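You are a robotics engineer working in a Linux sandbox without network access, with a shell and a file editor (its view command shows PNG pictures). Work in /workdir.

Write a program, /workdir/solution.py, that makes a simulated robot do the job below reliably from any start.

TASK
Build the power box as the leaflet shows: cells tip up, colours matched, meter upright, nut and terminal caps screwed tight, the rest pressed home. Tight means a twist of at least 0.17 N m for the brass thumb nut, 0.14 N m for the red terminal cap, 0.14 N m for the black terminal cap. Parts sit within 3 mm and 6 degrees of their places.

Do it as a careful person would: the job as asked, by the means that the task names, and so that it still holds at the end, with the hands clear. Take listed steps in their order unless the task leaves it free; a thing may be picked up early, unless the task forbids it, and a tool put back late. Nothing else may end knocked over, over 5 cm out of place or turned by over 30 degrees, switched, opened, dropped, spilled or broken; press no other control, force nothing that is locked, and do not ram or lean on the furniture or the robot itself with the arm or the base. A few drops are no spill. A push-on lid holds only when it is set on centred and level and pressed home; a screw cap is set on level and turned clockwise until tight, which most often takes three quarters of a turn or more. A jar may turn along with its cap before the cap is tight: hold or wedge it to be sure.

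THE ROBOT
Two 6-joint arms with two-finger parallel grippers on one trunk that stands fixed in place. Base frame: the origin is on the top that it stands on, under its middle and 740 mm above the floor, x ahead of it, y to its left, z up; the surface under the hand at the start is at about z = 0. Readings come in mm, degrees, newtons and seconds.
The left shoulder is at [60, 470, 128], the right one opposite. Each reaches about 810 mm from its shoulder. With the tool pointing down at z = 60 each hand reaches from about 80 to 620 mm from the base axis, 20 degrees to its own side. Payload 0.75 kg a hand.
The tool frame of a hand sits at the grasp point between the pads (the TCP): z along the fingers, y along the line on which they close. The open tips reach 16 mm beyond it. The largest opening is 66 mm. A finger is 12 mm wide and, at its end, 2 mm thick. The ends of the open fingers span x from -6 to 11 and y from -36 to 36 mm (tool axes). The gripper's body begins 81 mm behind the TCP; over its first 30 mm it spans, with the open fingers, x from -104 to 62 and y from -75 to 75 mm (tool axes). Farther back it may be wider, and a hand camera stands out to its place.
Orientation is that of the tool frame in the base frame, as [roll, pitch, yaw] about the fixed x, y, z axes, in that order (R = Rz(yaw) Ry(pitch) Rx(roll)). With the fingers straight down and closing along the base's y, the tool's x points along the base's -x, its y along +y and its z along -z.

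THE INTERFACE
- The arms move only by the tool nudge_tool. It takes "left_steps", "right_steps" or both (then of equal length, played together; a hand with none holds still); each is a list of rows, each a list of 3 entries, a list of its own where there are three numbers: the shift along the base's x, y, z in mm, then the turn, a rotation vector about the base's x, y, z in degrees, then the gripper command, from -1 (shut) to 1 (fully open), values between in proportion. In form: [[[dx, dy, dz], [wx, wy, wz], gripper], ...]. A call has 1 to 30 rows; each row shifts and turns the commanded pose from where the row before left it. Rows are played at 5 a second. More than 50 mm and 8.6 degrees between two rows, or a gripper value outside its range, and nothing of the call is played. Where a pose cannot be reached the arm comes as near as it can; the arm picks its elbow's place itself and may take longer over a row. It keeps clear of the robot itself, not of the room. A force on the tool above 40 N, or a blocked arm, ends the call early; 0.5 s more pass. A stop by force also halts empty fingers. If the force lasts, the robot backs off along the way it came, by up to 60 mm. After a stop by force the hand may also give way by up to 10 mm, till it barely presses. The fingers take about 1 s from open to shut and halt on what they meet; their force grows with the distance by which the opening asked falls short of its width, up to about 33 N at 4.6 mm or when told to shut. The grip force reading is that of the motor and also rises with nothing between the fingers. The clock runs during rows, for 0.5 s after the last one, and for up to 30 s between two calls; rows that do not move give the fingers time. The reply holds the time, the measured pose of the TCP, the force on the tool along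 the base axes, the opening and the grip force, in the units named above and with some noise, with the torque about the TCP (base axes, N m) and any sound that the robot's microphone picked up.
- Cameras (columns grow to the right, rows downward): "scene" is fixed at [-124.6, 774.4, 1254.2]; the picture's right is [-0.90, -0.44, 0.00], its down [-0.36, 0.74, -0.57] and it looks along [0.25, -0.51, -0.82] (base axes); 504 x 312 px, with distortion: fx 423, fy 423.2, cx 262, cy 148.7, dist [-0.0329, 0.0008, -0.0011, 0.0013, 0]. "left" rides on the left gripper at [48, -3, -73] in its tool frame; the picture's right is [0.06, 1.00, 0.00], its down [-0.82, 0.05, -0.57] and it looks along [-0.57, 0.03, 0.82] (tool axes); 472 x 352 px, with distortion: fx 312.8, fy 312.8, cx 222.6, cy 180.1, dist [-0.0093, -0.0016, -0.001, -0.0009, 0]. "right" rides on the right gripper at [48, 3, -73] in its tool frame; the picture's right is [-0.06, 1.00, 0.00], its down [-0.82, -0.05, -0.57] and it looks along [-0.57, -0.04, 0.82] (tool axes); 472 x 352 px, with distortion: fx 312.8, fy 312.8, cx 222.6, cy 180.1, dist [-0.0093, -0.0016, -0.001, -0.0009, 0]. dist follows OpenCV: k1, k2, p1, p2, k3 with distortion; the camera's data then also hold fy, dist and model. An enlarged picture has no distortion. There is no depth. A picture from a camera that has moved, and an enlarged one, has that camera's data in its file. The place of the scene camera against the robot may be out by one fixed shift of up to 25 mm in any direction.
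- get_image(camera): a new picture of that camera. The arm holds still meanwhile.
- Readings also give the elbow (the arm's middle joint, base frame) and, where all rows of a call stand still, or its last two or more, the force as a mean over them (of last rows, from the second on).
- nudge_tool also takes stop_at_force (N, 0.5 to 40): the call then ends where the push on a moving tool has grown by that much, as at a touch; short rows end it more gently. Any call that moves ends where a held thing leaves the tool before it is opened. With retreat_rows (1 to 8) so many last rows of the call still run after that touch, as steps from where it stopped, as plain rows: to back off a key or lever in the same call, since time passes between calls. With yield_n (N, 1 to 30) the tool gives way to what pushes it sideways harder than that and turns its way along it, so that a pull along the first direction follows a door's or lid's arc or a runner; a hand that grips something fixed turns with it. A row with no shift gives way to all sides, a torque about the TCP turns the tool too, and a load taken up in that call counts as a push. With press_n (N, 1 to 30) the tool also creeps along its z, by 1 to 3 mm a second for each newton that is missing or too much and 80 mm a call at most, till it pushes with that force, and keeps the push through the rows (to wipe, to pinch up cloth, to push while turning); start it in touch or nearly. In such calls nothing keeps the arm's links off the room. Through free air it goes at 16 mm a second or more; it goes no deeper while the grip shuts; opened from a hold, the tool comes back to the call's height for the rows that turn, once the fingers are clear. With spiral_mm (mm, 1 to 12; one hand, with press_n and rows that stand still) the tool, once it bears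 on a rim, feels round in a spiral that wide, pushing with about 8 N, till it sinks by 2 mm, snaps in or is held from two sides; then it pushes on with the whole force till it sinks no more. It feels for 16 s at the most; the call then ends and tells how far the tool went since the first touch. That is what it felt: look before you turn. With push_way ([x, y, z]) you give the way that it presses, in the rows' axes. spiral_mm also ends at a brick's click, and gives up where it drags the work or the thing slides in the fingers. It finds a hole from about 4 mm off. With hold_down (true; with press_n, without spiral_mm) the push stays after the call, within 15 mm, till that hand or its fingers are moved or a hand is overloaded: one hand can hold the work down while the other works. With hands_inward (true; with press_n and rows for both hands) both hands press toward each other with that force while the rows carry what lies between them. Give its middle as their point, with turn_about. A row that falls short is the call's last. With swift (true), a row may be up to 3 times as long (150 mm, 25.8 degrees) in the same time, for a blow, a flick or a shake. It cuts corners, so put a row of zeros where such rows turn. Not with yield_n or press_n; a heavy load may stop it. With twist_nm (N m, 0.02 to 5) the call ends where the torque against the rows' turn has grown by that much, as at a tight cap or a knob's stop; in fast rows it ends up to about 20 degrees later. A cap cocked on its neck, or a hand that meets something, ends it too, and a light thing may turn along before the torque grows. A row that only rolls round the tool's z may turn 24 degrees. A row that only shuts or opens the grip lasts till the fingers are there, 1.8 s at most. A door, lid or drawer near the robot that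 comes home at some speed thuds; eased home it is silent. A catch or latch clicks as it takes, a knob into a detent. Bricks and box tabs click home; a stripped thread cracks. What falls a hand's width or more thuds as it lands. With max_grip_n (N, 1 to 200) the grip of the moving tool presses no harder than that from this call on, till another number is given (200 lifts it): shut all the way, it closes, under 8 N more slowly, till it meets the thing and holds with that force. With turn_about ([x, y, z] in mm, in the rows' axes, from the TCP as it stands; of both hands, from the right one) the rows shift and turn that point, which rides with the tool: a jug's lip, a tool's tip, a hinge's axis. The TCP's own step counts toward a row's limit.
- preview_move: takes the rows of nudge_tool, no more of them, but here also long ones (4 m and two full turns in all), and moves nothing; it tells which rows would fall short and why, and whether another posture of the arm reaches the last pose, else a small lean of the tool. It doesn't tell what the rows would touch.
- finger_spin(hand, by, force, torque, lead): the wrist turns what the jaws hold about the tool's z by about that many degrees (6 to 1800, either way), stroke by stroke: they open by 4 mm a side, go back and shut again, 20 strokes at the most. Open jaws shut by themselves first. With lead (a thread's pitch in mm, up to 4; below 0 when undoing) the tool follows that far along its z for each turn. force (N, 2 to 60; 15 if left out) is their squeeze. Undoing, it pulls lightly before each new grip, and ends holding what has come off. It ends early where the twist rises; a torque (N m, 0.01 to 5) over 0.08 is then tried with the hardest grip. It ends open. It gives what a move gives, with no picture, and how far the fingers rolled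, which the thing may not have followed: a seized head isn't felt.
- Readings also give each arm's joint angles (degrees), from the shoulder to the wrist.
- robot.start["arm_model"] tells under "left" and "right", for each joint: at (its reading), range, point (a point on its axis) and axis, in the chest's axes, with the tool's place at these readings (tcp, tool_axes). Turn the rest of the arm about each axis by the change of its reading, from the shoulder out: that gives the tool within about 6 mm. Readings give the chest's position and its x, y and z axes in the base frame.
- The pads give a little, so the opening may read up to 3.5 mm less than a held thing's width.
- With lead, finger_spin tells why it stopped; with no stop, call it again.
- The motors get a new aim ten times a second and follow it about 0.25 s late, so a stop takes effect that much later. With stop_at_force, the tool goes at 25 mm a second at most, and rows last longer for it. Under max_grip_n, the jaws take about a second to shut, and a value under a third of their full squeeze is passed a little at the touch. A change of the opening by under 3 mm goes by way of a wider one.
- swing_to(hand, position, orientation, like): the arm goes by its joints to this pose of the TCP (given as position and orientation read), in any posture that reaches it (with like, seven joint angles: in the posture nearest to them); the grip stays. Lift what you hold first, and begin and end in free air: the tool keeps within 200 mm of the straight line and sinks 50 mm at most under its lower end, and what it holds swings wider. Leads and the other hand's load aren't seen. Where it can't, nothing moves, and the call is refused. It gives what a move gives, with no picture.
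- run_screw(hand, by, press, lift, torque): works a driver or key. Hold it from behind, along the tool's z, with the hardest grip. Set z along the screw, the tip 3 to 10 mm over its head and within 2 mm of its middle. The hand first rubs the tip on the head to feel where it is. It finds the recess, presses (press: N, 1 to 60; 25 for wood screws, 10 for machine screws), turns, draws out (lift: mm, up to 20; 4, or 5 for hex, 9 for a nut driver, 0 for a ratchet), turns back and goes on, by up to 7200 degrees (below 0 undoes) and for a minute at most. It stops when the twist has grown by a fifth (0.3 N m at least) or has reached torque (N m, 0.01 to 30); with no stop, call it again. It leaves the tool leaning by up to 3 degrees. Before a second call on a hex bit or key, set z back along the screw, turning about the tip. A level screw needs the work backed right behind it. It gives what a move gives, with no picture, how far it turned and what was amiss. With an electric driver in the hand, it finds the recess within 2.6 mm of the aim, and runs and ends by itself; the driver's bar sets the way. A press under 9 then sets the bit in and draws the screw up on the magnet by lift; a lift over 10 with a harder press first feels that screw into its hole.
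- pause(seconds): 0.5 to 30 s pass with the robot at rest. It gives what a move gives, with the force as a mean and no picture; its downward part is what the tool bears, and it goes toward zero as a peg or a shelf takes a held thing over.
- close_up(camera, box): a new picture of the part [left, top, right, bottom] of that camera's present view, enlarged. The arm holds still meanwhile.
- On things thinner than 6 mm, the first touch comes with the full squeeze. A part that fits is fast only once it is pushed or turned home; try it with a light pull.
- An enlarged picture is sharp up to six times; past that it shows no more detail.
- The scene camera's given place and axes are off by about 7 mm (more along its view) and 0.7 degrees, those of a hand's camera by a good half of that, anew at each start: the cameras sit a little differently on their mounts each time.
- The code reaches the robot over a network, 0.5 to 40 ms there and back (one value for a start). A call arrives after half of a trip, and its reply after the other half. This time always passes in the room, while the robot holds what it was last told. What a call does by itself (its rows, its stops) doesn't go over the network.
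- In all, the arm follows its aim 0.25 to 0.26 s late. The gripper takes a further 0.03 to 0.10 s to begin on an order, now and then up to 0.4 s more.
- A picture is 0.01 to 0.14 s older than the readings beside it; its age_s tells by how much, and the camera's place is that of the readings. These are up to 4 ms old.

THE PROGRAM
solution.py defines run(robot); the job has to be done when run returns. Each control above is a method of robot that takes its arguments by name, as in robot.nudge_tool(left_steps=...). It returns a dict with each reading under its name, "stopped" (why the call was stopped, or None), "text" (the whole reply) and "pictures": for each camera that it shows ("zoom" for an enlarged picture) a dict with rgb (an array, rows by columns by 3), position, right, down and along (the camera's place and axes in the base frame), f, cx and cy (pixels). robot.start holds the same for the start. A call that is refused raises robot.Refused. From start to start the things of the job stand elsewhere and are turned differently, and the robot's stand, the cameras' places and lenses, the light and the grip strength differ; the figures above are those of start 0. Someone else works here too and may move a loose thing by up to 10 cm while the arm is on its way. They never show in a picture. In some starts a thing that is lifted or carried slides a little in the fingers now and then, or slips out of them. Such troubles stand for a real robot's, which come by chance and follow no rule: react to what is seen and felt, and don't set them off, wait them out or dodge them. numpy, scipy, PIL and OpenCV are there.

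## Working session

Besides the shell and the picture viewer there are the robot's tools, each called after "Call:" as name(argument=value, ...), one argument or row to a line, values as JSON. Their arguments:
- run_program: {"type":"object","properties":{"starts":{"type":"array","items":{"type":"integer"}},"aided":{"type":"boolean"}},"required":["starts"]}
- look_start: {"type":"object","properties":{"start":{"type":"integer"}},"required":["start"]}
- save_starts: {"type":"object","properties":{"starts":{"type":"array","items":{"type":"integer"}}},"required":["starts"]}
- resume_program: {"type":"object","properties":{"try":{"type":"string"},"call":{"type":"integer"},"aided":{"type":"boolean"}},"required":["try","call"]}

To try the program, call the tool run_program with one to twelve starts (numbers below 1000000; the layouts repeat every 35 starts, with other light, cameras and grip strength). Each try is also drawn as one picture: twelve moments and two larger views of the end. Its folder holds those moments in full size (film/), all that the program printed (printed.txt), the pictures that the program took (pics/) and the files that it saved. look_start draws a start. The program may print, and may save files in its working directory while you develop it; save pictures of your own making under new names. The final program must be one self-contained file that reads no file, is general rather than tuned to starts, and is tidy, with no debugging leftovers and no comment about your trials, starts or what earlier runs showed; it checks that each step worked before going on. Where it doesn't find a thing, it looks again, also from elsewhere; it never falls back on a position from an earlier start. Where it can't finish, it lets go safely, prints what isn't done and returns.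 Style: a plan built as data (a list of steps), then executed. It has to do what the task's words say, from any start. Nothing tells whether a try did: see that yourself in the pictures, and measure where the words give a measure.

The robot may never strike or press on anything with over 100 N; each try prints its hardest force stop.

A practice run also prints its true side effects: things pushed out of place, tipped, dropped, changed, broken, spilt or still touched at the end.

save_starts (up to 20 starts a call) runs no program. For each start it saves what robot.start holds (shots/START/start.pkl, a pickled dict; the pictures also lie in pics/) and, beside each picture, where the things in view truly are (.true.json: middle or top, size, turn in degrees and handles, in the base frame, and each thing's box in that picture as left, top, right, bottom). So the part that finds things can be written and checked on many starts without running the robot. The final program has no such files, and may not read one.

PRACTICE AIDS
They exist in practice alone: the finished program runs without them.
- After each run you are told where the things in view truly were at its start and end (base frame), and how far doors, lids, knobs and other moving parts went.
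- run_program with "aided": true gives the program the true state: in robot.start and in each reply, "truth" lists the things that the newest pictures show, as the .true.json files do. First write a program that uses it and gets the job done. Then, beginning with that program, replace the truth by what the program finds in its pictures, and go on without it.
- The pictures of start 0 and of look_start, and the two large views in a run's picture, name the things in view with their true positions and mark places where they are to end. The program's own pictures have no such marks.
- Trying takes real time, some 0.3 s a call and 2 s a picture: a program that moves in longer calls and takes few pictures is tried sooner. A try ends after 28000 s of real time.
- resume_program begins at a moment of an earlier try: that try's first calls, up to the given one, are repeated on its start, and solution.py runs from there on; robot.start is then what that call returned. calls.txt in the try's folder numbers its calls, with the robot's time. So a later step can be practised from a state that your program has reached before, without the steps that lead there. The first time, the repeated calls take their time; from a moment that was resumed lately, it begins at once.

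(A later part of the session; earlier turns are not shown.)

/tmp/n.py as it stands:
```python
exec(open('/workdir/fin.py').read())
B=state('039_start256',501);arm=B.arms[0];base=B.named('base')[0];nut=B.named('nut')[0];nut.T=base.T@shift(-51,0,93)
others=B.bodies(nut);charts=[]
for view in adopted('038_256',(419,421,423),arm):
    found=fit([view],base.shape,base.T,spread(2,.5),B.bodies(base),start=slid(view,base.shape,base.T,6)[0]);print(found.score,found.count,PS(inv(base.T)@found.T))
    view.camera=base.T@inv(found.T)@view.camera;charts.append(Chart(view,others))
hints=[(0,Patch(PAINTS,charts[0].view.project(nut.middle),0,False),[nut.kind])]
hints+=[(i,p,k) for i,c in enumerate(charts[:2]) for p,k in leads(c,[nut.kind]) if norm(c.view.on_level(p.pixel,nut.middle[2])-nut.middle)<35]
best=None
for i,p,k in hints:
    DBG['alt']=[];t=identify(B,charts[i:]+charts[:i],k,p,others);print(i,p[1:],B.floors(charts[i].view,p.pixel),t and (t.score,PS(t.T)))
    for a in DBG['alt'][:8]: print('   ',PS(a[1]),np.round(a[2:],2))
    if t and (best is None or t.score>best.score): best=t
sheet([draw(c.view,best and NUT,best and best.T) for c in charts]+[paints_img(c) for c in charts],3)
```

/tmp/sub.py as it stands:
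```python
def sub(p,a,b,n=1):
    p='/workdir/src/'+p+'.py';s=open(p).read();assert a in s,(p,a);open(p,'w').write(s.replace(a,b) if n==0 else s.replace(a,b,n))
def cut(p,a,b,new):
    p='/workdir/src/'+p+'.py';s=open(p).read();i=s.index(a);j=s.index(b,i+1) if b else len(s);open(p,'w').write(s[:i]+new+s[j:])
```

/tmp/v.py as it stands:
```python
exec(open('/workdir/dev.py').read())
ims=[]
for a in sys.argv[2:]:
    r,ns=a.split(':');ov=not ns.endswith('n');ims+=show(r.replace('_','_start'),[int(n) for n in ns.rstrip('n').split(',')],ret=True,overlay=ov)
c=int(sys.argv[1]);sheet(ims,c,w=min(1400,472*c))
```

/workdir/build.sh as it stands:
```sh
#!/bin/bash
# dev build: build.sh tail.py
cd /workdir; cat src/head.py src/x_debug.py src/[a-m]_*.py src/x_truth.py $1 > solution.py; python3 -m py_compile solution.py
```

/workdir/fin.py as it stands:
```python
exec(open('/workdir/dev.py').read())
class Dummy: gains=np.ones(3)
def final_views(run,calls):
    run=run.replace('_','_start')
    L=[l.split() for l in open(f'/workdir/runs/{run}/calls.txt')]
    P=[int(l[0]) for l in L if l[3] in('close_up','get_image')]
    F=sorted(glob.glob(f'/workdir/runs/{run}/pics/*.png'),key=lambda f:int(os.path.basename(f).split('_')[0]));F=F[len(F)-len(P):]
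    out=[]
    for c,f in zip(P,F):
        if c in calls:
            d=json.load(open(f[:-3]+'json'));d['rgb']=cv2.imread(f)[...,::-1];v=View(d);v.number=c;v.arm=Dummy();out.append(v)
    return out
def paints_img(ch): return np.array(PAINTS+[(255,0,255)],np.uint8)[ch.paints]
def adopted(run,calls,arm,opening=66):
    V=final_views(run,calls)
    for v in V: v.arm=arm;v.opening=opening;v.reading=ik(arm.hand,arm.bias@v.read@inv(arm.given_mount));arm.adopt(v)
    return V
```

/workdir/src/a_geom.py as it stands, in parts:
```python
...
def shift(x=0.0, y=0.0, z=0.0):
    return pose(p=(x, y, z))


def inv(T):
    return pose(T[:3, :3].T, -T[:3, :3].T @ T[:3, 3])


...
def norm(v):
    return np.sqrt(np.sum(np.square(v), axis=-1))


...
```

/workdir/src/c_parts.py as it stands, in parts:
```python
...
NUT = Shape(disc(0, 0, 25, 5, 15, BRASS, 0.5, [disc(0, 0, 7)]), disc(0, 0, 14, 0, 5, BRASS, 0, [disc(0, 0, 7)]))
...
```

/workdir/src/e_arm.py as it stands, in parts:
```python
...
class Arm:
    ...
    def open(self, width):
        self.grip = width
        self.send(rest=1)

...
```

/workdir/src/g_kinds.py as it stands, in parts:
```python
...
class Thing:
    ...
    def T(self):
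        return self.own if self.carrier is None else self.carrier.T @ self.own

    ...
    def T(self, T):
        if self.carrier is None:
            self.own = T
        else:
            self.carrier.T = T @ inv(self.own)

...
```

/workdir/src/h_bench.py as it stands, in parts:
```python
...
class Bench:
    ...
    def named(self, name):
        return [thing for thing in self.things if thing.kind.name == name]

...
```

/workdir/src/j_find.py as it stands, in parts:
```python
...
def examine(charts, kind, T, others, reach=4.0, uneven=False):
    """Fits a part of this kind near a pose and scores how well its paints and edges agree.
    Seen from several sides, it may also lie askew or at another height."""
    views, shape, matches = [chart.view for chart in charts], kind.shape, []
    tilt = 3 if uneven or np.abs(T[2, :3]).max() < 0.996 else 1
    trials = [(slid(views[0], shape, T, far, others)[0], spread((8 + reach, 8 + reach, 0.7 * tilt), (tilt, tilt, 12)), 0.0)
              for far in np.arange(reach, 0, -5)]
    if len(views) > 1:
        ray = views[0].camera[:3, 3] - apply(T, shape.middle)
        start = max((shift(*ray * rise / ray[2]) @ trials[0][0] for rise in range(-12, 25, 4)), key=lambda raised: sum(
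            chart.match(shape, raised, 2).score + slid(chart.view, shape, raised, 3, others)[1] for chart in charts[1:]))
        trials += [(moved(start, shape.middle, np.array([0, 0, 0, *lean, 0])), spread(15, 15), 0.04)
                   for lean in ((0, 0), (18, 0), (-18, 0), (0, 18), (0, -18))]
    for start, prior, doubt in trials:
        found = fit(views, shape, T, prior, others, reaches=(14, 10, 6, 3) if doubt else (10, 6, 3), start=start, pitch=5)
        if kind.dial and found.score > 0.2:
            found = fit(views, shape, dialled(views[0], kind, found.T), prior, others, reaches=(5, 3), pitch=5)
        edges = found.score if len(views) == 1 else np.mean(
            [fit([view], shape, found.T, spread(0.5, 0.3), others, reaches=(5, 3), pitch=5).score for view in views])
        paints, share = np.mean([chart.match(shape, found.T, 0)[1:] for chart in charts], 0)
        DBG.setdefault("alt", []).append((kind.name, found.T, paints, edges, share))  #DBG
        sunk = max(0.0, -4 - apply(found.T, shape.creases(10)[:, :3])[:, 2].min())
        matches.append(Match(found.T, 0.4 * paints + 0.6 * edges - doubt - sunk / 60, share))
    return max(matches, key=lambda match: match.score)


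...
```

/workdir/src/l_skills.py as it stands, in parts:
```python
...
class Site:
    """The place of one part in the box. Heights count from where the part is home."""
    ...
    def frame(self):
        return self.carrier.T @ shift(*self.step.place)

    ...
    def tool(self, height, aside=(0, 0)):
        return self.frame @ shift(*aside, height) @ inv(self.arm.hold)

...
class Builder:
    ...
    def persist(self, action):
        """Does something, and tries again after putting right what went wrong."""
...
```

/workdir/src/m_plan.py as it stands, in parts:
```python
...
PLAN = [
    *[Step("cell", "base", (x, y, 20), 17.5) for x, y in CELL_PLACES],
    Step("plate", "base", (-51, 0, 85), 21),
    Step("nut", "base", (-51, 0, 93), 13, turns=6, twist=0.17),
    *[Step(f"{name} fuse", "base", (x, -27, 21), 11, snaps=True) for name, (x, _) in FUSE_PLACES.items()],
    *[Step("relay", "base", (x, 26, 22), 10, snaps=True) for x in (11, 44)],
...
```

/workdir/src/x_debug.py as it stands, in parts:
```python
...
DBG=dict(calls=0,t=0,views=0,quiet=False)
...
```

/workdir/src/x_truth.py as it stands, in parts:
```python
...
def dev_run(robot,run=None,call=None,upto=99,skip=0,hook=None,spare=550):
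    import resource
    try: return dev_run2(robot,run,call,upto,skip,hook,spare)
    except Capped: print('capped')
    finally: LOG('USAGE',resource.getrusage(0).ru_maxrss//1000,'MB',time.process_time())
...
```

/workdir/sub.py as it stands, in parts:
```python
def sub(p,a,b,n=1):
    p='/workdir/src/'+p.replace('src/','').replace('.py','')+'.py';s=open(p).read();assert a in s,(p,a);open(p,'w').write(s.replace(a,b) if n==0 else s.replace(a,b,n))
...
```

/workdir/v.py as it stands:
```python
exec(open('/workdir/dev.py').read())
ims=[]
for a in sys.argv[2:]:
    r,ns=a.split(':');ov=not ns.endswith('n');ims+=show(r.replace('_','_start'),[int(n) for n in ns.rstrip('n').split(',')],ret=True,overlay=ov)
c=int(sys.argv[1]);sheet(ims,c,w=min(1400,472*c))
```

View /tmp/a.png

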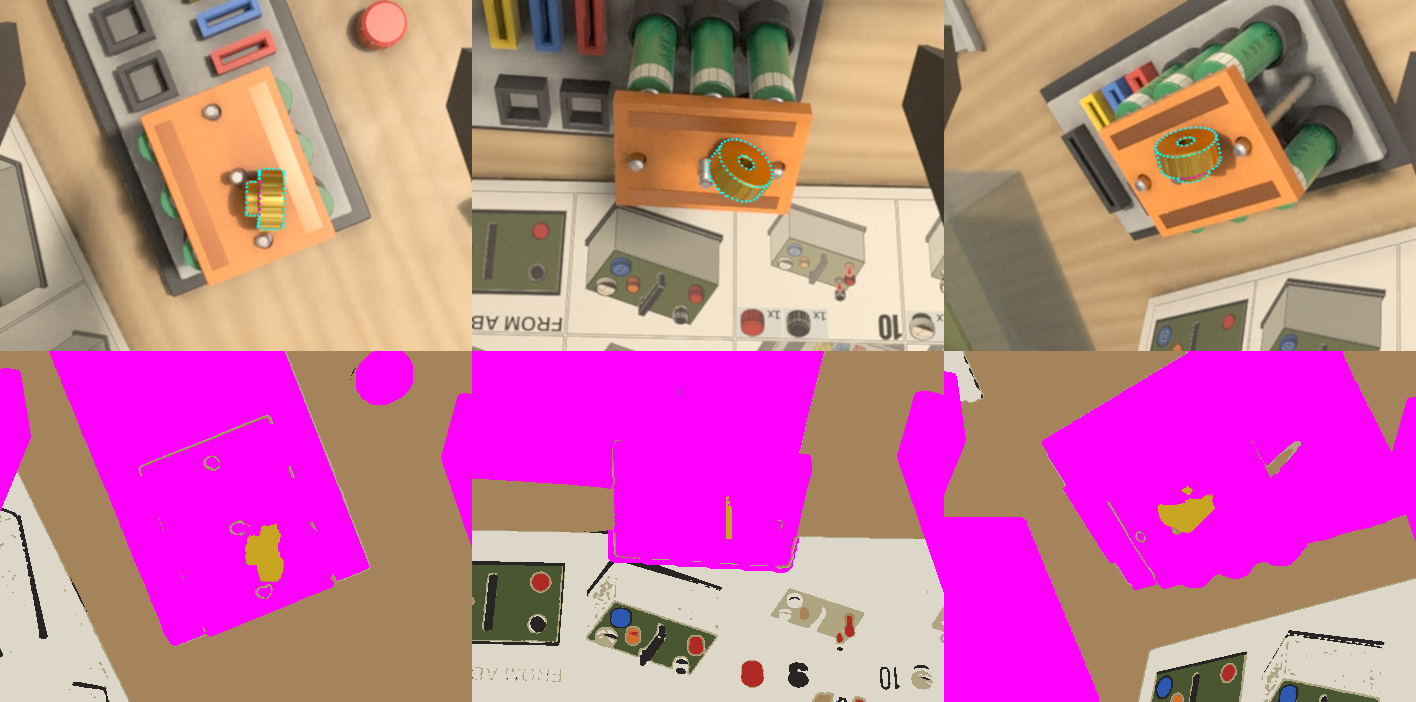

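```bash
cd /workdir && cat > /tmp/e.py <<'EOF'
exec(open('/workdir/sub.py').read())
sub('j_find','''        paints, share = np.mean(''','''        if shape is NUT and found.T[2, 3] > 80:
            edges = min(2 * edges, 1.0)  # brass mirrors the plate, which makes its outline faint
        paints, share = np.mean(''')
EOF
cat sub.py; ./py /tmp/e.py; ./py /tmp/n.py | grep -v '^  '; sed -n 385,426p runs/038_start256/calls.txt | cut -c1-150; ./st 039_start256; ./st 039_start266;./st 039_start269; ./st 039_start245
```

```text
def sub(p,a,b,n=1):
    p='/workdir/src/'+p.replace('src/','').replace('.py','')+'.py';s=open(p).read();assert a in s,(p,a);open(p,'w').write(s.replace(a,b) if n==0 else s.replace(a,b,n))
def cut(p,a,b,new):
    p='/workdir/src/'+p.replace('src/','').replace('.py','')+'.py';s=open(p).read();i=s.index(a);j=s.index(b,i+1) if b else len(s);open(p,'w').write(s[:i]+new+s[j:])
0.5313375922658399 525 [-0.5 -1.3 1.3 | 0.3 -0.3 -0.1]
0.5779168392110956 535 [-0.2 -0.5 0.6 | -0.1 0.2 -0.1]
0.6896875381716725 692 [-0.8 -1.0 -0.1 | 0.1 0.1 -0.1]
0 (array([238.67, 176.05]), 0, False) [0, np.float64(104.99333860175824)] (np.float64(0.2699326149806629), '[356.9 51.6 104.3 | -138.6 75.2 -81.8]')
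0 (array([265.16, 202.1 ]), np.float64(435.00257089873634), np.False_) [0, np.float64(91.94149735904233)] (np.float64(0.4116704666578541), '[370.3 57.8 103.8 | 8.3 88.2 161.1]')
1 (array([256.38, 169.52]), np.float64(59.05135892900208), np.False_) [0, np.float64(91.95521993355277)] (np.float64(0.35918866919089965), '[370.2 56.5 103.0 | -107.9 87.3 46.2]')
385 367.6 s nudge_tool
386 370.9 s nudge_tool
387 371.0 s close_up
388 371.0 s close_up
389 372.1 s nudge_tool
390 373.0 s nudge_tool
391 373.0 s close_up
392 373.4 s close_up
393 374.2 s nudge_tool
394 374.9 s nudge_tool
395 375.6 s nudge_tool
396 376.3 s nudge_tool
397 377.7 s nudge_tool
398 378.6 s nudge_tool
399 379.5 s nudge_tool
400 380.4 s nudge_tool
401 381.2 s nudge_tool
402 381.2 s close_up
403 381.7 s close_up
404 382.6 s nudge_tool
405 384.2 s nudge_tool
406 389.1 s nudge_tool
407 389.1 s close_up
408 389.9 s nudge_tool
409 391.0 s nudge_tool
410 391.1 s close_up
411 392.2 s nudge_tool
412 393.4 s nudge_tool
413 394.7 s nudge_tool
414 399.6 s nudge_tool
415 399.6 s close_up
416 399.7 s close_up
417 399.8 s close_up
418 403.6 s nudge_tool
419 403.6 s close_up
420 406.6 s nudge_tool
421 406.7 s close_up
422 409.1 s nudge_tool
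423 409.1 s close_up
424 426.6 s nudge_tool
425 426.6 s close_up
426 427.0 s close_up
039_start256: ?| cel@119 t| cel@147 t| cel@180 t| cel@212 t| cel@245 tttttttttt[392:cell did not go in ]Pt| cel@434 t| pla@475 t| nut@501 twwwwwww| redf@601 t| bluf@632 t| yelf@662 t| rel@692 Pt| rel@743 t| cha@772 P[798:charger is not where it wa]?Ptttt[908:charger has turned in the ]P[924:charger is not where it wa]?Pt| hoo@985 tp| kno@1029 t| out@1055 tp| met@1086 tp| redc@1118 t(pop)wwwwwp| blac@1210 (pop)twwwwwpp end@1315
039_start266: ?| cel@192 [200:cell slipped out of the fi]?t| cel@241 t| cel@272 t| cel@306 t| cel@332 t| cel@372 t| pla@408 t| nut@438 twwwwwwww| redf@543 t| bluf@579 t| yelf@614 t| rel@642 t| rel@676 Ptttttttttt[850:relay did not go in ]Pt| cha@899 Ptt| hoo@967 [972:hood is not where it was s]???CAPPED end@1420
039_start269: ?| cel@162 t| cel@193 t| cel@221 t| cel@252 t| cel@288 t| cel@327 t| pla@368 t| nut@396 twwwwwww| redf@485 t| bluf@519 t| yelf@551 t| rel@583 t| rel@612 t| cha@643 PttppC[761:charger does not sit in it]tppC[821:charger does not sit in it]tp| hoo@863 tp| kno@906 tt[948:knob has turned in the fin]Pt(pop)p| out@1013 tp| met@1049 t| redc@1073 t(pop)wwwwwp| blac@1156 tt(pop)wwwwwpppppRESEATtpp end@1370
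039_start245: ?| cel@114 t| cel@155 t| cel@182 t| cel@213 t| cel@247 t| cel@284 t| pla@320 [329:fingers missed the plate ]t| nut@365 [381:nut slipped out of the fin]?Ptwwwwwww| redf@501 t| bluf@534 t| yelf@566 t| rel@598 t| rel@625 Pt| cha@668 P[697:charger slipped out of the]?P[831:charger slipped out of the]?[865:charger slipped out of the]?Pt| hoo@947 tp| kno@992 t(pop)p| out@1036 t| met@1062 t| redc@1095 t(pop)w(pop)wwwwp| blac@1177 t(pop)wwww(pop)wpp end@1296
```

```bash
cd /workdir && cat > /tmp/tail.py <<'EOF'
def run(robot):
    def hook(B):
        s=Site(B.handler,PLAN[7]);nut=B.bench.named('nut')[0];nut.own,nut.carrier,nut.score=shift(-51,0,93),s.carrier,1.0
        for a in B.arms: a.parked=np.abs(a.q-a.home).max()<8
        arm=min(B.arms,key=lambda a:norm(a.tool[:3,3]-s.frame[:3,3]))
        s.thing,s.arm,s.fitter,s.grasp=nut,arm,arm,inv(s.frame)@arm.tool@shift(z=45)
        B.persist(s.build);B.persist(B.stand_back)
    dev_run(robot,'039_start256',501,7,hook=hook)
EOF
./build.sh /tmp/tail.py
```

```text
(no output)
```

Call:
resume_program(
  try="038_start256",
  call=405,
  aided=true,
)

```text
start 256: the program ran to its end; ended at 698 s after 219 calls; force stops 0; side effects: none; picture: runs/041_start256/film.png
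truly, at the start (base frame, mm): power box base middle [364.0, -1.0, 53.0], turned -93.0 degrees; battery cell middle [429.0, 414.0, 38.0], turned 89.0 degrees; battery cell middle [364.0, 188.0, 33.0], turned 60.0 degrees; battery cell middle [265.0, 236.0, 38.0], turned -71.0 degrees; battery cell middle [51.0, 270.0, 33.0], turned -133.0 degrees; battery cell middle [274.0, 188.0, 33.0], turned -132.0 degrees; battery cell middle [248.0, 76.0, 33.0], turned 149.0 degrees; contact plate middle [224.0, -147.0, 14.0], turned -106.0 degrees; brass thumb nut middle [141.0, -114.0, 8.0], turned -68.0 degrees; red fuse middle [126.0, 27.0, 17.0], turned 0.0 degrees; blue fuse middle [244.0, 139.0, 17.0], turned 9.0 degrees; yellow fuse middle [185.0, 59.0, 17.0], turned 146.0 degrees; relay middle [158.0, 216.0, 18.0], turned 144.0 degrees; relay middle [188.0, 306.0, 18.0], turned 95.0 degrees; finned charger middle [182.0, 135.0, 8.0], turned 161.0 degrees; power box hood middle [410.0, -272.0, 68.0], turned -21.0 degrees
truly, at the end (base frame, mm): power box base middle [356.0, 8.0, 53.0], turned -91.0 degrees; battery cell middle [384.0, 32.0, 52.0], turned 11.0 degrees; battery cell middle [384.0, 59.0, 52.0], turned 100.0 degrees; battery cell middle [331.0, 85.0, 53.0], turned -163.0 degrees; battery cell middle [329.0, 33.0, 52.0], turned -120.0 degrees; battery cell middle [384.0, 85.0, 52.0], turned -132.0 degrees; battery cell middle [330.0, 59.0, 52.0], turned -178.0 degrees; contact plate middle [357.0, 59.0, 89.0], turned -91.0 degrees; brass thumb nut middle [357.0, 58.0, 100.0], turned -24.0 degrees; red fuse middle [126.0, 27.0, 17.0], turned 0.0 degrees; blue fuse middle [244.0, 139.0, 17.0], turned 9.0 degrees; yellow fuse middle [185.0, 59.0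, 17.0], turned 146.0 degrees; relay middle [158.0, 216.0, 18.0], turned 144.0 degrees; relay middle [188.0, 306.0, 18.0], turned 95.0 degrees; finned charger middle [182.0, 135.0, 8.0], turned 161.0 degrees; power box hood middle [410.0, -272.0, 68.0], turned -21.0 degrees
```

```bash
cd /workdir && cat rng; W=200 ./rng 041_256 500 720 | head -70
```

```text
#!/bin/bash
# rng RUN_START from to : log by call numbers; Q=1 drops calls
f=/workdir/runs/${1/_/_start}/log.txt
awk -v a=$2 -v b=$3 '$1>=a&&$1<=b' $f | sed -E 's/ +(left|right) joints allow[^]]*\]//g; s/> nudge_ \{.(l|r)(eft|ight)_steps.: /> \1{/; s/ \/? ?stops so far.*//; s/ +/ /g; s/^ ?([0-9]+) [0-9.]+ /\1 /' | awk '/ settle /{s=1;next} s&&/ > /&&!/STOP|heard/{s=0;next} {s=0;print}' | grep -v -E "${X:-witness}" | awk -v q=${Q:-0} '!(q&&/ > /&&!/STOP|heard/)' | cut -c1-${W:-170}
503 travel left [-53.43 27.57 61.42 -0.06 85.2 -2.31] level 0 0 slack 12.0
504 > l{8} [363.58 42.57 199.13] F [-3.3 5.2 -0.4] M [-0.27, -0.07, -0.07] w 39.8 0.1 left hand out of reach, approached as far as the arm can: row 5 (row 5: the arm is stretched; short by 3.0 mm and 
504 TROUBLE the left arm was stopped: out of reach 
504 travel left [-53.43 27.57 61.42 -0.06 85.2 -2.31] level 0 0 slack 12.0
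505 > l{6} [364.35 52.91 163.97] F [ 11.6 -18.3 3.5] M [0.27, 0.14, 0.03] w 39.8 0.0 
506 sight view 0 0.79 261 [-0.3 1.18 0.54 0.07 -0.01 -0.12] [364.8 -1.6 -0.3 | -0.0 -0.1 -94.4]
507 sight view 1 0.78 266 [ 0.18 -0.25 0.14 0. -0. -0. ] [365.0 -1.8 -0.2 | -0.0 -0.1 -94.4]
508 INSPECT nut view 2 0.03 100 [-0.2 -0.4 -3.8 | -2.5 1.7 -0.1]
508 TRUTH nut [ -9.55 -10.18 5. ] yaw 52.0 tilt 90 [89.0, 123.0] carrier [364.0, -1.0, 53.0] -93.0
508 travel left [ -43.59 30.39 38.64 -30.7 99.27 -108.38] level 0 0 slack 12.0
509 > l{16} [364.67 36.39 284.2 ] F [ 13.5 -12.2 5.8] M [0.24, 0.05, -0.11] w 65.9 0.0 
510 travel left [-72.01 16.12 67.56 9.59 93.76 -64.09] level 0 0 slack 12.0
511 > l{12} [227.09 48.75 234.05] F [ 5.5 -16.3 4.8] M [0.02, 0.12, 0.01] w 65.9 0.1 
512 travel left [-31.78 6.71 85.15 -30.03 93.53 15.18] level 0 0 slack 12.0
513 > l{10} [330.22 182.8 235.29] F [ 9.3 -6.5 0.5] M [-0.04, -0.36, 0.2] w 65.9 0.1 
514 locate nut view 3 0.32 0.31 known 1.0 best nut 0.43 [ -8.84 3.03 -2.36 -38.33 -18.77 -1.47] [362.3 47.7 92.3 | 25.6 -35.5 -104.3]
514 CHECKED [2.1 -6.5 -0.4 | 25.6 -35.4 -9.9]
514 TROUBLE the nut does not sit in its place 
514 route nut 50 [('left', '[357.6 57.3 113.8 | 179.1 24.8 114.0]', '[369.5 56.0 115.7 | 180.0 -18.1 -94.4]')]
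514 travel left [-51.68 11.88 92.88 -6.21 52.37 20.78] level 0 0 slack 12.0
515 > l{8} [349.58 73.04 148.04] F [ 1.2 -1.7 4.1] M [0.25, 0.23, -0.02] w 37.1 0.2 
516 locate nut view 6 0.56 0.37 known 1.0 best nut 0.62 [ 1.59 -1.92 -1.61 1.92 -0.25 0.84] [364.0 46.0 90.6 | 25.3 -33.6 -103.3]
517 > l{1} [352.75 65.69 140.06] F [-7.2 9. -3.4] M [-0.24, -0.14, 0.05] w 37.1 0.0 
518 > l{4} [358.77 55.11 112.87] F [-0.7 0.7 3.3] M [0.3, 0.14, -0.05] w 37.1 0.1 
519 between view 7 0.54 0.36 [-0.7 3.33 5.05 1.93 0.22 7.09]
520 > l{1} [359.16 54.62 112.99] F [ 1.9 -2. 5.4] M [0.23, 0.31, 0.0] w 24.2 20.6 
520 gripped 24.2 of 25
520 travel left [ -48.64 24.68 71.69 -11.77 73.64 -128.09] level 0 0 slack 8.44
521 > l{30} [368.94 54.42 146.95] F [-9.3 10.5 -3.4] M [-0.19, -0.31, 0.06] w 24.2 20.8 
522 > l{5} [369.27 54.52 149.34] F [-2.3 2.2 -3. ] M [-0.12, -0.21, 0.03] w 24.2 20.9 
523 sight view 8 0.57 162 [-1.88 -0.27 0.94 0.14 0.04 -0.04] [363.1 -1.9 0.6 | -0.1 0.0 -94.4]
524 gauge view 9 0.72 [ 1.17 -0.25 -0.04 -0.19 -0.33 -3.38]
525 > l{2} [367.66 56.28 148.99] F [-0.4 1.3 1.9] M [-0.15, -0.29, 0.08] w 24.2 21.1 
526 > l{3} [367.96 54.99 134.79] F [ 0.3 -1.2 5.7] M [0.34, 0.12, -0.08] w 24.2 21.1 
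527 gauge view 10 0.84 [ 0. 0. -0.04 0. 0. -0.37]
528 sight view 11 0.58 111 [-0.03 0.06 -0.46 -0.18 0.2 0. ] [362.7 -2.1 0.3 | -0.2 -0.2 -94.4]
529 over [0.2 0.5 22.6 | 0.7 0.3 -0.0] [0. 0.] 10.0
529 TRUTH nut [ 0.02 -1.67 30. ] yaw 131.0 tilt 55 [115.0, 147.0] carrier [364.0, -1.0, 53.0] -93.0
530 > l{4} [368.44 55.49 122.21] F [-2.6 2.7 1.5] M [-0.01, -0.07, 0.02] w 24.2 21.2 
530 sink 14.56 left 2.58 bearing -0.24
531 > l{2} [368.43 55.99 119.39] F [-5.6 7.2 -1.3] M [-0.24, -0.14, 0.04] w 24.2 21.0 
531 sink 2.58 left -0.24 bearing -1.01
531 SUNK nut 0 5.39 [-0.5 0.3 7.6 | -0.3 1.6 -0.1] drift [-0.5 0.31]
532 > l{2} [368.02 56.18 118.68] F [-2.7 3.4 3.4] M [-0.37, -0.18, 0.11] w 24.2 20.9 
532 pushed 4.0 [-0.7 -0.1 6.9 | -0.4 1.8 0.1] 1.86
533 > l{1} [368.01 56.18 118.68] F [-0.5 0.5 -4.1] M [-0.33, -0.18, 0.05] w 24.2 21.1 
534 gauge view 12 0.82 [-0.17 0.08 -0.33 -0.12 -0. -0.62]
535 sight view 13 0.56 81 [0.35 0. 0.16 0.05 0.05 0.06] [363.0 -2.0 0.4 | -0.3 -0.1 -94.4]
535 entered [-0.6 -0.5 7.4 | -0.3 1.9 0.6] []
535 TRUTH nut [ 0.02 -1.67 14. ] yaw 134.0 tilt 56 [99.0, 132.0] carrier [364.0, -1.0, 53.0] -93.0
536 > l{1} [367.52 55.88 118.98] F [-0.1 -1.2 -2.7] M [-0.16, -0.3, 0.05] w 28.9 0.0 
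537 > l{5} [369.43 66.03 164.61] F [ 0.3 -1.7 -6.8] M [-0.29, -0.19, 0.05] w 28.9 0.0 
537 travel left [ -53.67 35.14 53.39 0.27 92.65 -160. ] level 0 0 slack 4.3
538 > l{6} [365.81 47.81 145.99] F [-5.7 7.8 -1.8] M [0.02, 0.01, -0.01] w 33.1 0.0 
539 sight view 14 0.67 107 [-0.09 -0.66 -0.06 -0.11 0.14 -0.08] [362.6 -2.9 0.5 | -0.4 -0.3 -94.5]
540 > l{1} [366.31 48.04 140.18] F [ 1.7 -2.3 4.3] M [0.29, 0.09, 0.04] w 33.1 0.0 
541 > l{3} [366.44 47.63 124.41] F [ 3.5 -6.3 2.7] M [0.3, 0.1, 0.05] w 33.1 0.0 
542 sight view 15 0.5 217 [-0.59 0.21 0.01 -0.35 -0.43 0. ] [362.7 -3.2 0.8 | 0.0 -0.6 -94.5]
546 > l{1} [365.53 48.46 119.3 ] F [ 2.4 -3.3 3.6] M [0.07, -0.09, 0.01] w 23.4 21.2 
547 > l{15, 'twist_nm': 0.06} [369.39 50.44 118.3 ] F [ 8.5 -10.1 3.6] M [0.2, 0.24, -0.01] w 23.0 20.9 
547 stroke 0 322.33 w 23.0 Mz -0.01 turned 0.9 [-1.83 2.51 25.05]
548 > l{1} [365.66 48.76 116.59] F [ 2.5 -4.3 1.8] M [-0.06, -0.15, 0.0] w 33.1 0.0 
548 TRUTH nut [ 2.6 25.5 0. ] yaw -29.0 tilt 180 [93.0, 108.0] carrier [364.0, -1.0, 53.0] -93.0
549 > l{15} [364.42 48.53 117.39] F [ 6. -7.5 3.5] M [0.19, 0.22, 0.02] w 33.1 0.1 
550 sight view 16 0.42 196 [ 0.64 -0.28 0.08 0.2 0.4 1.12] [363.8 -3.2 0.7 | -0.4 -0.4 -93.3]
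554 > l{1} [367.33 47.62 118.93] F [ 4.2 -4.4 -1. ] M [0.19, 0.08, 0.0] w 33.1 0.0 
554 TROUBLE the fingers missed the nut 
555 > l{4} [367.25 48.06 149.92] F [-0.5 1.4 -5.7] M [-0.25, -0.28, 0.0] w 33.1 0.1 
555 travel left [ -46.76 23.41 72.79 -13.84 75.26 -122.85] level 0 0 slack 7.33
556 > l{7} [370.84 68.72 156.09] F [ 12.6 -14.3 1.6] M [0.29, 0.16, -0.07] w 40.2 0.0 
```

```bash
cd /workdir && Q=1 X='travel|sight|sink|gauge|twist' W=200 ./rng 041_256 556 730 | head -70; ./py v.py 3 041_256:3,4,5,6,7,9
```

```text
559 INSPECT nut view 19 0.17 96 [0.3 -0.0 -0.8 | -2.9 -0.4 0.0]
559 TRUTH nut [-20.88 72.34 -88. ] yaw 117.0 tilt 90 [0.0, 25.0] carrier [364.0, -1.0, 53.0] -93.0
565 locate nut view 20 0.06 0.07 known 1.0 best nut 0.12 [-0.64 -1.25 8.12 10.55 36.07 18.98] [361.5 48.9 102.9 | -35.5 12.8 -78.8]
565 TROUBLE the nut is not where it was seen 
582 survey 2 ['blue fuse 0.65 246,139', 'red cap 0.78 259,12', 'outlet 0.84 192,-31', 'knob 0.85 26,-104', 'relay 0.64 161,218', 'tray 0.66 350,320', 'charger 0.54 181,138 lying', 'yellow fuse 0.70 18
588 STUDY nut view 38 0.56 0.91 known 0.6 best nut 0.54 [-0.31 -0.04 1.99 0.09 -0.3 0.66] [433.7 60.4 14.5 | -179.5 89.5 -154.9]
588 route nut 239 [('left', '[440.2 69.6 24.1 | 149.6 8.3 20.1]', '[400.0 172.3 23.8 | 180.0 9.0 90.0]'), ('left', '[400.0 181.1 24.2 | 180.0 45.0 90.0]', '[367.6 61.3 111.9 | 179.9 -45.2 -94.4]')]
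591 locate nut view 41 0.6 0.97 known 0.63 best nut 0.66 [ 0.14 0.08 -1.87 0.25 -0.56 0.1 ] [433.8 60.5 12.5 | -3.9 89.9 20.8]
602 between view 42 0.63 0.94 [-0.14 -0.2 -0.83 0.47 -0.97 0.98]
603 gripped 24.2 of 25
609 put [366.2 155.8 6.1 | 9.7 69.5 97.0] [400.0 162.5 12.5 | -90.0 90.0 0.0]
618 STUDY nut view 44 0.7 1.0 known 0.66 best nut 0.7 [ 0.1 3.81 -0.7 0.43 0.02 2.33] [366.6 159.7 11.7 | 1.9 89.6 94.2]
618 route nut 70 [('left', '[365.9 178.2 23.6 | -180.0 44.6 92.3]', '[367.6 61.3 111.9 | 179.9 -45.2 -94.4]')]
620 locate nut view 47 0.72 1.0 known 0.7 best nut 0.78 [-0.17 0.73 0.09 -2.82 -0.06 -0.67] [366.4 160.4 12.2 | 178.6 87.6 -89.7]
623 between view 48 0.66 1.0 [ 0.36 -0.35 0.24 2.25 0.08 0.7 ]
624 gripped 23.4 of 25
635 over [0.4 0.2 21.3 | 0.6 -0.4 -0.1] [0. 0.] 10.0
635 TRUTH nut [-0.03 -0.67 21. ] yaw 14.0 tilt 1 [115.0, 130.0] carrier [363.0, 0.0, 53.0] -93.0
636 SUNK nut 0 4.96 [0.2 0.3 8.0 | -0.3 0.5 -0.2] drift [0.18 0.32]
637 pushed 4.0 [0.1 0.2 5.4 | -0.4 0.4 -0.3] 2.48
638 pushed 4.0 [0.1 0.1 5.4 | -0.5 0.3 -0.2] 3.15
641 entered [0.5 -0.1 5.6 | -0.5 -0.9 -0.4] []
641 TRUTH nut [-0.03 -0.67 5. ] yaw 14.0 tilt 0 [99.0, 114.0] carrier [363.0, 0.0, 53.0] -93.0
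652 stroke 0 322.12 w 23.8 Mz 0.0 turned 0.89 [ 0.52 1.13 26.31]
653 TRUTH nut [-0.03 -0.67 5. ] yaw 51.0 tilt 0 [98.0, 113.0] carrier [363.0, 0.0, 53.0] -93.0
662 stroke 1 324.84 w 24.2 Mz 0.04 turned 1.8 [-0.18 -0.02 25.58]
663 TRUTH nut [-0.09 0.33 4. ] yaw 86.0 tilt 0 [97.0, 112.0] carrier [362.0, 0.0, 53.0] -93.0
672 stroke 2 324.47 w 24.2 Mz 0.03 turned 2.7 [ 0.2 0.23 24.91]
673 TRUTH nut [-0.09 0.33 3. ] yaw 123.0 tilt 0 [96.0, 111.0] carrier [362.0, 0.0, 53.0] -93.0
679 stroke 3 324.59 w 23.4 Mz 0.04 turned 3.6 [-0.34 -1.32 24.31]
680 TRUTH nut [-0.04 0.22 2. ] yaw 162.0 tilt 0 [95.0, 110.0] carrier [362.0, 1.0, 53.0] -92.0
686 stroke 4 325.19 w 23.4 Mz 0.0 turned 4.5 [ 0.56 0.41 23.45]
687 TRUTH nut [-0.04 0.22 1. ] yaw -164.0 tilt 0 [94.0, 109.0] carrier [362.0, 1.0, 53.0] -92.0
693 stroke 5 324.46 w 23.8 Mz 0.02 turned 5.4 [ 0.55 0.3 21.33]
694 TRUTH nut [-0.04 0.22 0. ] yaw -129.0 tilt 0 [94.0, 109.0] carrier [362.0, 1.0, 53.0] -92.0
716 stroke 6 319.56 w 19.9 Mz 0.37 turned 6.29 [-0.32 4.91 21.19]
718 TRUTH nut [ 0.99 0.13 -1. ] yaw -24.0 tilt 0 [93.0, 108.0] carrier [356.0, 8.0, 53.0] -91.0
720 END [] 0
720 USAGE 256 MB 57.8
```

View /tmp/a.png

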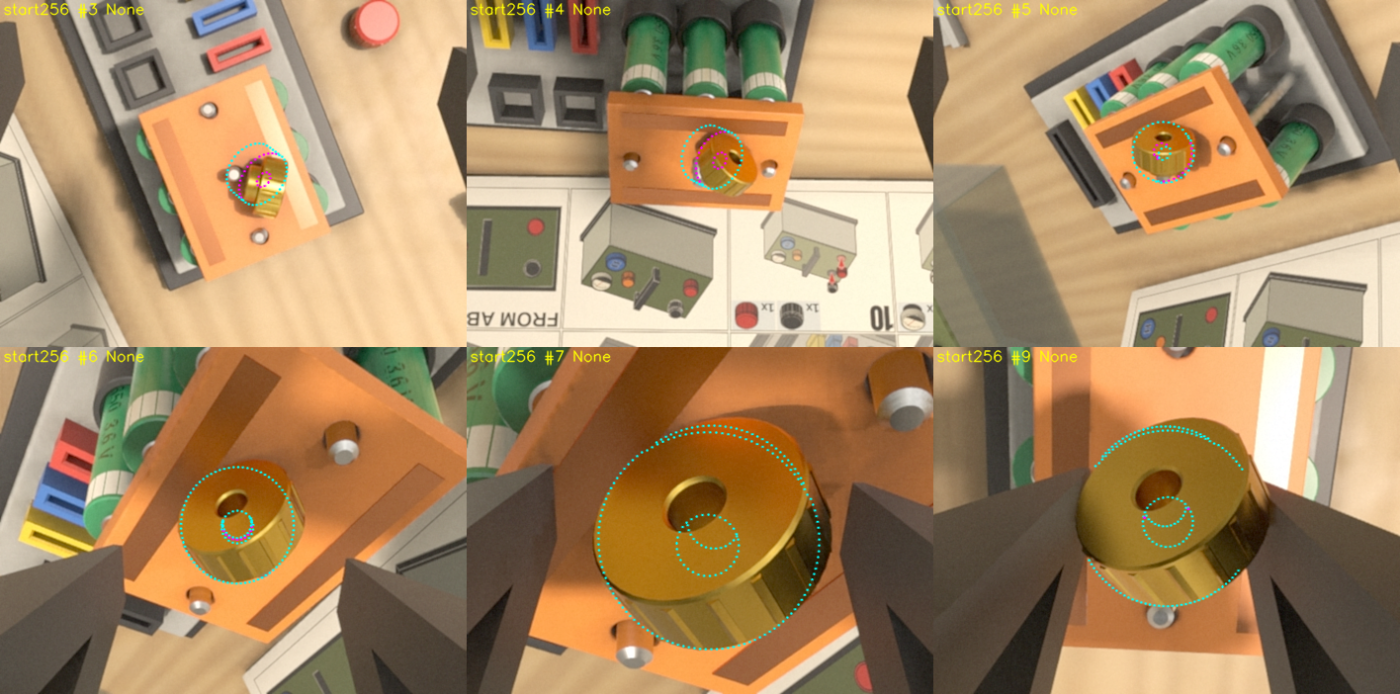

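```bash
cd /workdir && cat > /tmp/e.py <<'EOF'
exec(open('/workdir/sub.py').read())
sub('j_find','''        if shape is NUT and found.T[2, 3] > 80:
            edges = min(2 * edges, 1.0)  # brass mirrors the plate, which makes its outline faint
''','')
sub('j_find','''        DBG.setdefault("alt"''','''        if shape is NUT and found.T[2, 3] > 80:
            edges, share = min(1.5 * edges, 1.0), min(2.5 * share, 1.0)  # brass takes on the colour of the plate under it
        DBG.setdefault("alt"''')
EOF
./py /tmp/e.py; ./py /tmp/n.py | grep -v '^  '; ./build.sh /tmp/tail.py
```

```text
0.5313375922658399 525 [-0.5 -1.3 1.3 | 0.3 -0.3 -0.1]
0.5779168392110956 535 [-0.2 -0.5 0.6 | -0.1 0.2 -0.1]
0.6896875381716725 692 [-0.8 -1.0 -0.1 | 0.1 0.1 -0.1]
0 (array([238.67, 176.05]), 0, False) [0, np.float64(104.99333860175824)] (np.float64(0.369252991694214), '[356.9 51.6 104.3 | -138.6 75.2 -81.8]')
0 (array([265.16, 202.1 ]), np.float64(435.00257089873634), np.False_) [0, np.float64(91.94149735904233)] (np.float64(0.527113196038725), '[370.3 57.8 103.8 | 8.3 88.2 161.1]')
1 (array([256.38, 169.52]), np.float64(59.05135892900208), np.False_) [0, np.float64(91.95521993355277)] (np.float64(0.45886286382797237), '[370.2 56.5 103.0 | -107.9 87.3 46.2]')
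```

Call:
resume_program(
  try="038_start256",
  call=405,
  aided=true,
)

```text
start 256: the program ran to its end; ended at 552 s after 119 calls; force stops 0; side effects: none; picture: runs/042_start256/film.png
truly, at the start (base frame, mm): power box base middle [364.0, -1.0, 53.0], turned -93.0 degrees; battery cell middle [429.0, 414.0, 38.0], turned 89.0 degrees; battery cell middle [364.0, 188.0, 33.0], turned 60.0 degrees; battery cell middle [265.0, 236.0, 38.0], turned -71.0 degrees; battery cell middle [51.0, 270.0, 33.0], turned -133.0 degrees; battery cell middle [274.0, 188.0, 33.0], turned -132.0 degrees; battery cell middle [248.0, 76.0, 33.0], turned 149.0 degrees; contact plate middle [224.0, -147.0, 14.0], turned -106.0 degrees; brass thumb nut middle [141.0, -114.0, 8.0], turned -68.0 degrees; red fuse middle [126.0, 27.0, 17.0], turned 0.0 degrees; blue fuse middle [244.0, 139.0, 17.0], turned 9.0 degrees; yellow fuse middle [185.0, 59.0, 17.0], turned 146.0 degrees; relay middle [158.0, 216.0, 18.0], turned 144.0 degrees; relay middle [188.0, 306.0, 18.0], turned 95.0 degrees; finned charger middle [182.0, 135.0, 8.0], turned 161.0 degrees; power box hood middle [410.0, -272.0, 68.0], turned -21.0 degrees
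truly, at the end (base frame, mm): power box base middle [361.0, 2.0, 53.0], turned -92.0 degrees; battery cell middle [389.0, 26.0, 52.0], turned 10.0 degrees; battery cell middle [391.0, 53.0, 52.0], turned 99.0 degrees; battery cell middle [338.0, 80.0, 53.0], turned -165.0 degrees; battery cell middle [335.0, 29.0, 52.0], turned -122.0 degrees; battery cell middle [391.0, 78.0, 52.0], turned -133.0 degrees; battery cell middle [336.0, 55.0, 52.0], turned -180.0 degrees; contact plate middle [363.0, 54.0, 89.0], turned -92.0 degrees; brass thumb nut middle [363.0, 53.0, 100.0], turned 110.0 degrees; red fuse middle [126.0, 27.0, 17.0], turned 0.0 degrees; blue fuse middle [244.0, 139.0, 17.0], turned 9.0 degrees; yellow fuse middle [185.0, 59.0, 17.0], turned 146.0 degrees; relay middle [158.0, 216.0, 18.0], turned 144.0 degrees; relay middle [188.0, 306.0, 18.0], turned 95.0 degrees; finned charger middle [182.0, 135.0, 8.0], turned 161.0 degrees; power box hood middle [410.0, -272.0, 68.0], turned -21.0 degrees
```

```bash
cd /workdir && Q=1 X='travel|sight|sink|gauge|twist' W=200 ./rng 042_256 500 730 | head -40
```

```text
504 TROUBLE the left arm was stopped: out of reach 
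508 INSPECT nut view 2 0.05 104 [-0.6 -0.6 -4.9 | -4.7 4.0 -0.2]
508 TRUTH nut [ -9.55 -10.18 5. ] yaw 52.0 tilt 90 [89.0, 123.0] carrier [364.0, -1.0, 53.0] -93.0
514 locate nut view 3 0.28 0.76 known 1.0 best nut 0.51 [ -8.95 9.38 4.56 43.06 -96.37 -92.84] [366.4 54.1 104.8 | -5.5 89.8 137.1]
514 CHECKED [-4.6 -3.4 12.0 | 89.7 -29.8 -32.8]
514 TROUBLE the nut does not sit in its place 
514 route nut 68 [('left', '[345.5 70.1 110.1 | -180.0 -62.8 -37.4]', '[366.0 53.3 119.1 | -179.8 27.1 130.6]')]
516 locate nut view 6 0.49 0.16 known 1.0 best nut 0.55 [-3.52 -1.34 0.81 -0.99 -1.18 0.63] [362.9 52.8 105.8 | 91.5 -30.1 -127.6]
520 between view 7 0.47 0.2 [ 0.78 0.07 -0.26 1.55 2.82 -0.49]
521 gripped 24.2 of 25
536 over [-0.0 0.5 19.9 | -0.6 -0.1 -0.5] [0. 0.] 10.0
536 TRUTH nut [-1.09 0.27 20. ] yaw 159.0 tilt 2 [113.0, 129.0] carrier [364.0, -1.0, 53.0] -93.0
538 SUNK nut 0 5.26 [0.4 0.6 7.7 | -1.6 0.8 -0.5] drift [0.43 0.64]
539 pushed 4.0 [0.5 0.7 5.5 | -1.8 0.8 -0.6] 0.08
540 pushed 4.0 [0.5 0.6 5.5 | -1.8 0.8 -0.6] 3.27
543 entered [0.8 0.2 5.6 | -0.2 -1.7 -0.5] []
543 TRUTH nut [-0.09 0.33 6. ] yaw 159.0 tilt 0 [99.0, 114.0] carrier [364.0, -1.0, 53.0] -93.0
554 stroke 0 322.38 w 23.4 Mz 0.02 turned 0.9 [ 0.49 0.86 24.53]
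555 TRUTH nut [-0.09 0.33 5. ] yaw -164.0 tilt 0 [98.0, 113.0] carrier [364.0, -1.0, 53.0] -93.0
562 stroke 1 324.7 w 23.8 Mz 0.04 turned 1.8 [ 0.28 -0.24 25.92]
563 TRUTH nut [-0.09 0.33 4. ] yaw -129.0 tilt 0 [97.0, 112.0] carrier [364.0, -1.0, 53.0] -93.0
572 stroke 2 324.57 w 24.2 Mz 0.05 turned 2.7 [ 0.27 0.12 25.43]
573 TRUTH nut [0.91 0.38 3. ] yaw -93.0 tilt 0 [96.0, 111.0] carrier [364.0, 0.0, 53.0] -93.0
583 stroke 3 324.39 w 23.8 Mz 0.01 turned 3.6 [ 0.44 0.19 24.54]
584 TRUTH nut [0.91 0.38 2. ] yaw -56.0 tilt 0 [95.0, 110.0] carrier [364.0, 0.0, 53.0] -93.0
590 stroke 4 325.25 w 23.4 Mz 0.03 turned 4.5 [ 0.75 0.72 22.16]
591 TRUTH nut [-0.09 0.33 1. ] yaw -18.0 tilt 0 [94.0, 109.0] carrier [364.0, -1.0, 53.0] -93.0
598 stroke 5 324.82 w 23.4 Mz 0.01 turned 5.41 [ 0.51 0.87 20.57]
599 TRUTH nut [-0.09 0.33 0. ] yaw 16.0 tilt 0 [94.0, 109.0] carrier [364.0, -1.0, 53.0] -93.0
616 stroke 6 289.52 w 22.2 Mz 0.4 turned 6.21 [-2.35 6.22 20.3 ]
618 TRUTH nut [-0.04 0.22 -1. ] yaw 110.0 tilt 0 [93.0, 108.0] carrier [361.0, 2.0, 53.0] -92.0
620 END [] 0
620 USAGE 235 MB 15.21
```

```bash
cd /workdir && cat > /tmp/tail.py <<'EOF'
def run(robot):
    dev_run(robot,'039_start266',967,15)
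EOF
./build.sh /tmp/tail.py
```

```text
(no output)
```

Call:
resume_program(
  try="039_start266",
  call=967,
  aided=true,
)

```text
start 266: the program ran to its end; ended at 1136 s after 71 calls; force stops 0; side effects: none; picture: runs/043_start266/film.png
truly, at the start (base frame, mm): power box base middle [371.0, 20.0, 53.0], turned -96.0 degrees; battery cell middle [182.0, 129.0, 33.0], turned 152.0 degrees; battery cell middle [512.0, 293.0, 33.0], turned -61.0 degrees; battery cell middle [570.0, 327.0, 33.0], turned 143.0 degrees; battery cell middle [121.0, 135.0, 33.0], turned -44.0 degrees; battery cell middle [252.0, 159.0, 38.0], turned 42.0 degrees; contact plate middle [313.0, -170.0, 14.0], turned -66.0 degrees; brass thumb nut middle [455.0, -138.0, 8.0], turned 161.0 degrees; red fuse middle [191.0, 220.0, 17.0], turned -45.0 degrees; blue fuse middle [85.0, -15.0, 17.0], turned -134.0 degrees; yellow fuse middle [265.0, 3.0, 17.0], turned -80.0 degrees; relay middle [165.0, 269.0, 18.0], turned 107.0 degrees; relay middle [478.0, 229.0, 13.0], turned -71.0 degrees; finned charger middle [186.0, 14.0, 8.0], turned -54.0 degrees; power box hood middle [387.0, -314.0, 68.0], turned -4.0 degrees; volt meter middle [210.0, -412.0, 13.0], turned 23.0 degrees
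truly, at the end (base frame, mm): power box base middle [371.0, 21.0, 53.0], turned -96.0 degrees; battery cell middle [351.0, 101.0, 52.0], turned 108.0 degrees; battery cell middle [349.0, 74.0, 52.0], turned -71.0 degrees; battery cell middle [402.0, 69.0, 52.0], turned 156.0 degrees; battery cell middle [346.0, 49.0, 52.0], turned -66.0 degrees; battery cell middle [405.0, 95.0, 52.0], turned -37.0 degrees; contact plate middle [376.0, 72.0, 89.0], turned 85.0 degrees; brass thumb nut middle [376.0, 72.0, 100.0], turned 98.0 degrees; red fuse middle [343.0, 18.0, 38.0], turned -96.0 degrees; blue fuse middle [341.0, -3.0, 38.0], turned 84.0 degrees; yellow fuse middle [339.0, -24.0, 38.0], turned -96.0 degrees; finned charger middle [365.0, -59.0, 54.0], turned -96.0 degrees; power box hood middle [371.0, 21.0, 80.0], turned -96.0 degrees; volt meter middle [210.0, -412.0, 13.0], turned 23.0 degrees; charging outlet middle [147.0, -140.0, 13.0], turned 125.0 degrees; switch knob middle [551.0, -229.0, 9.0], turned -145.0 degrees
```

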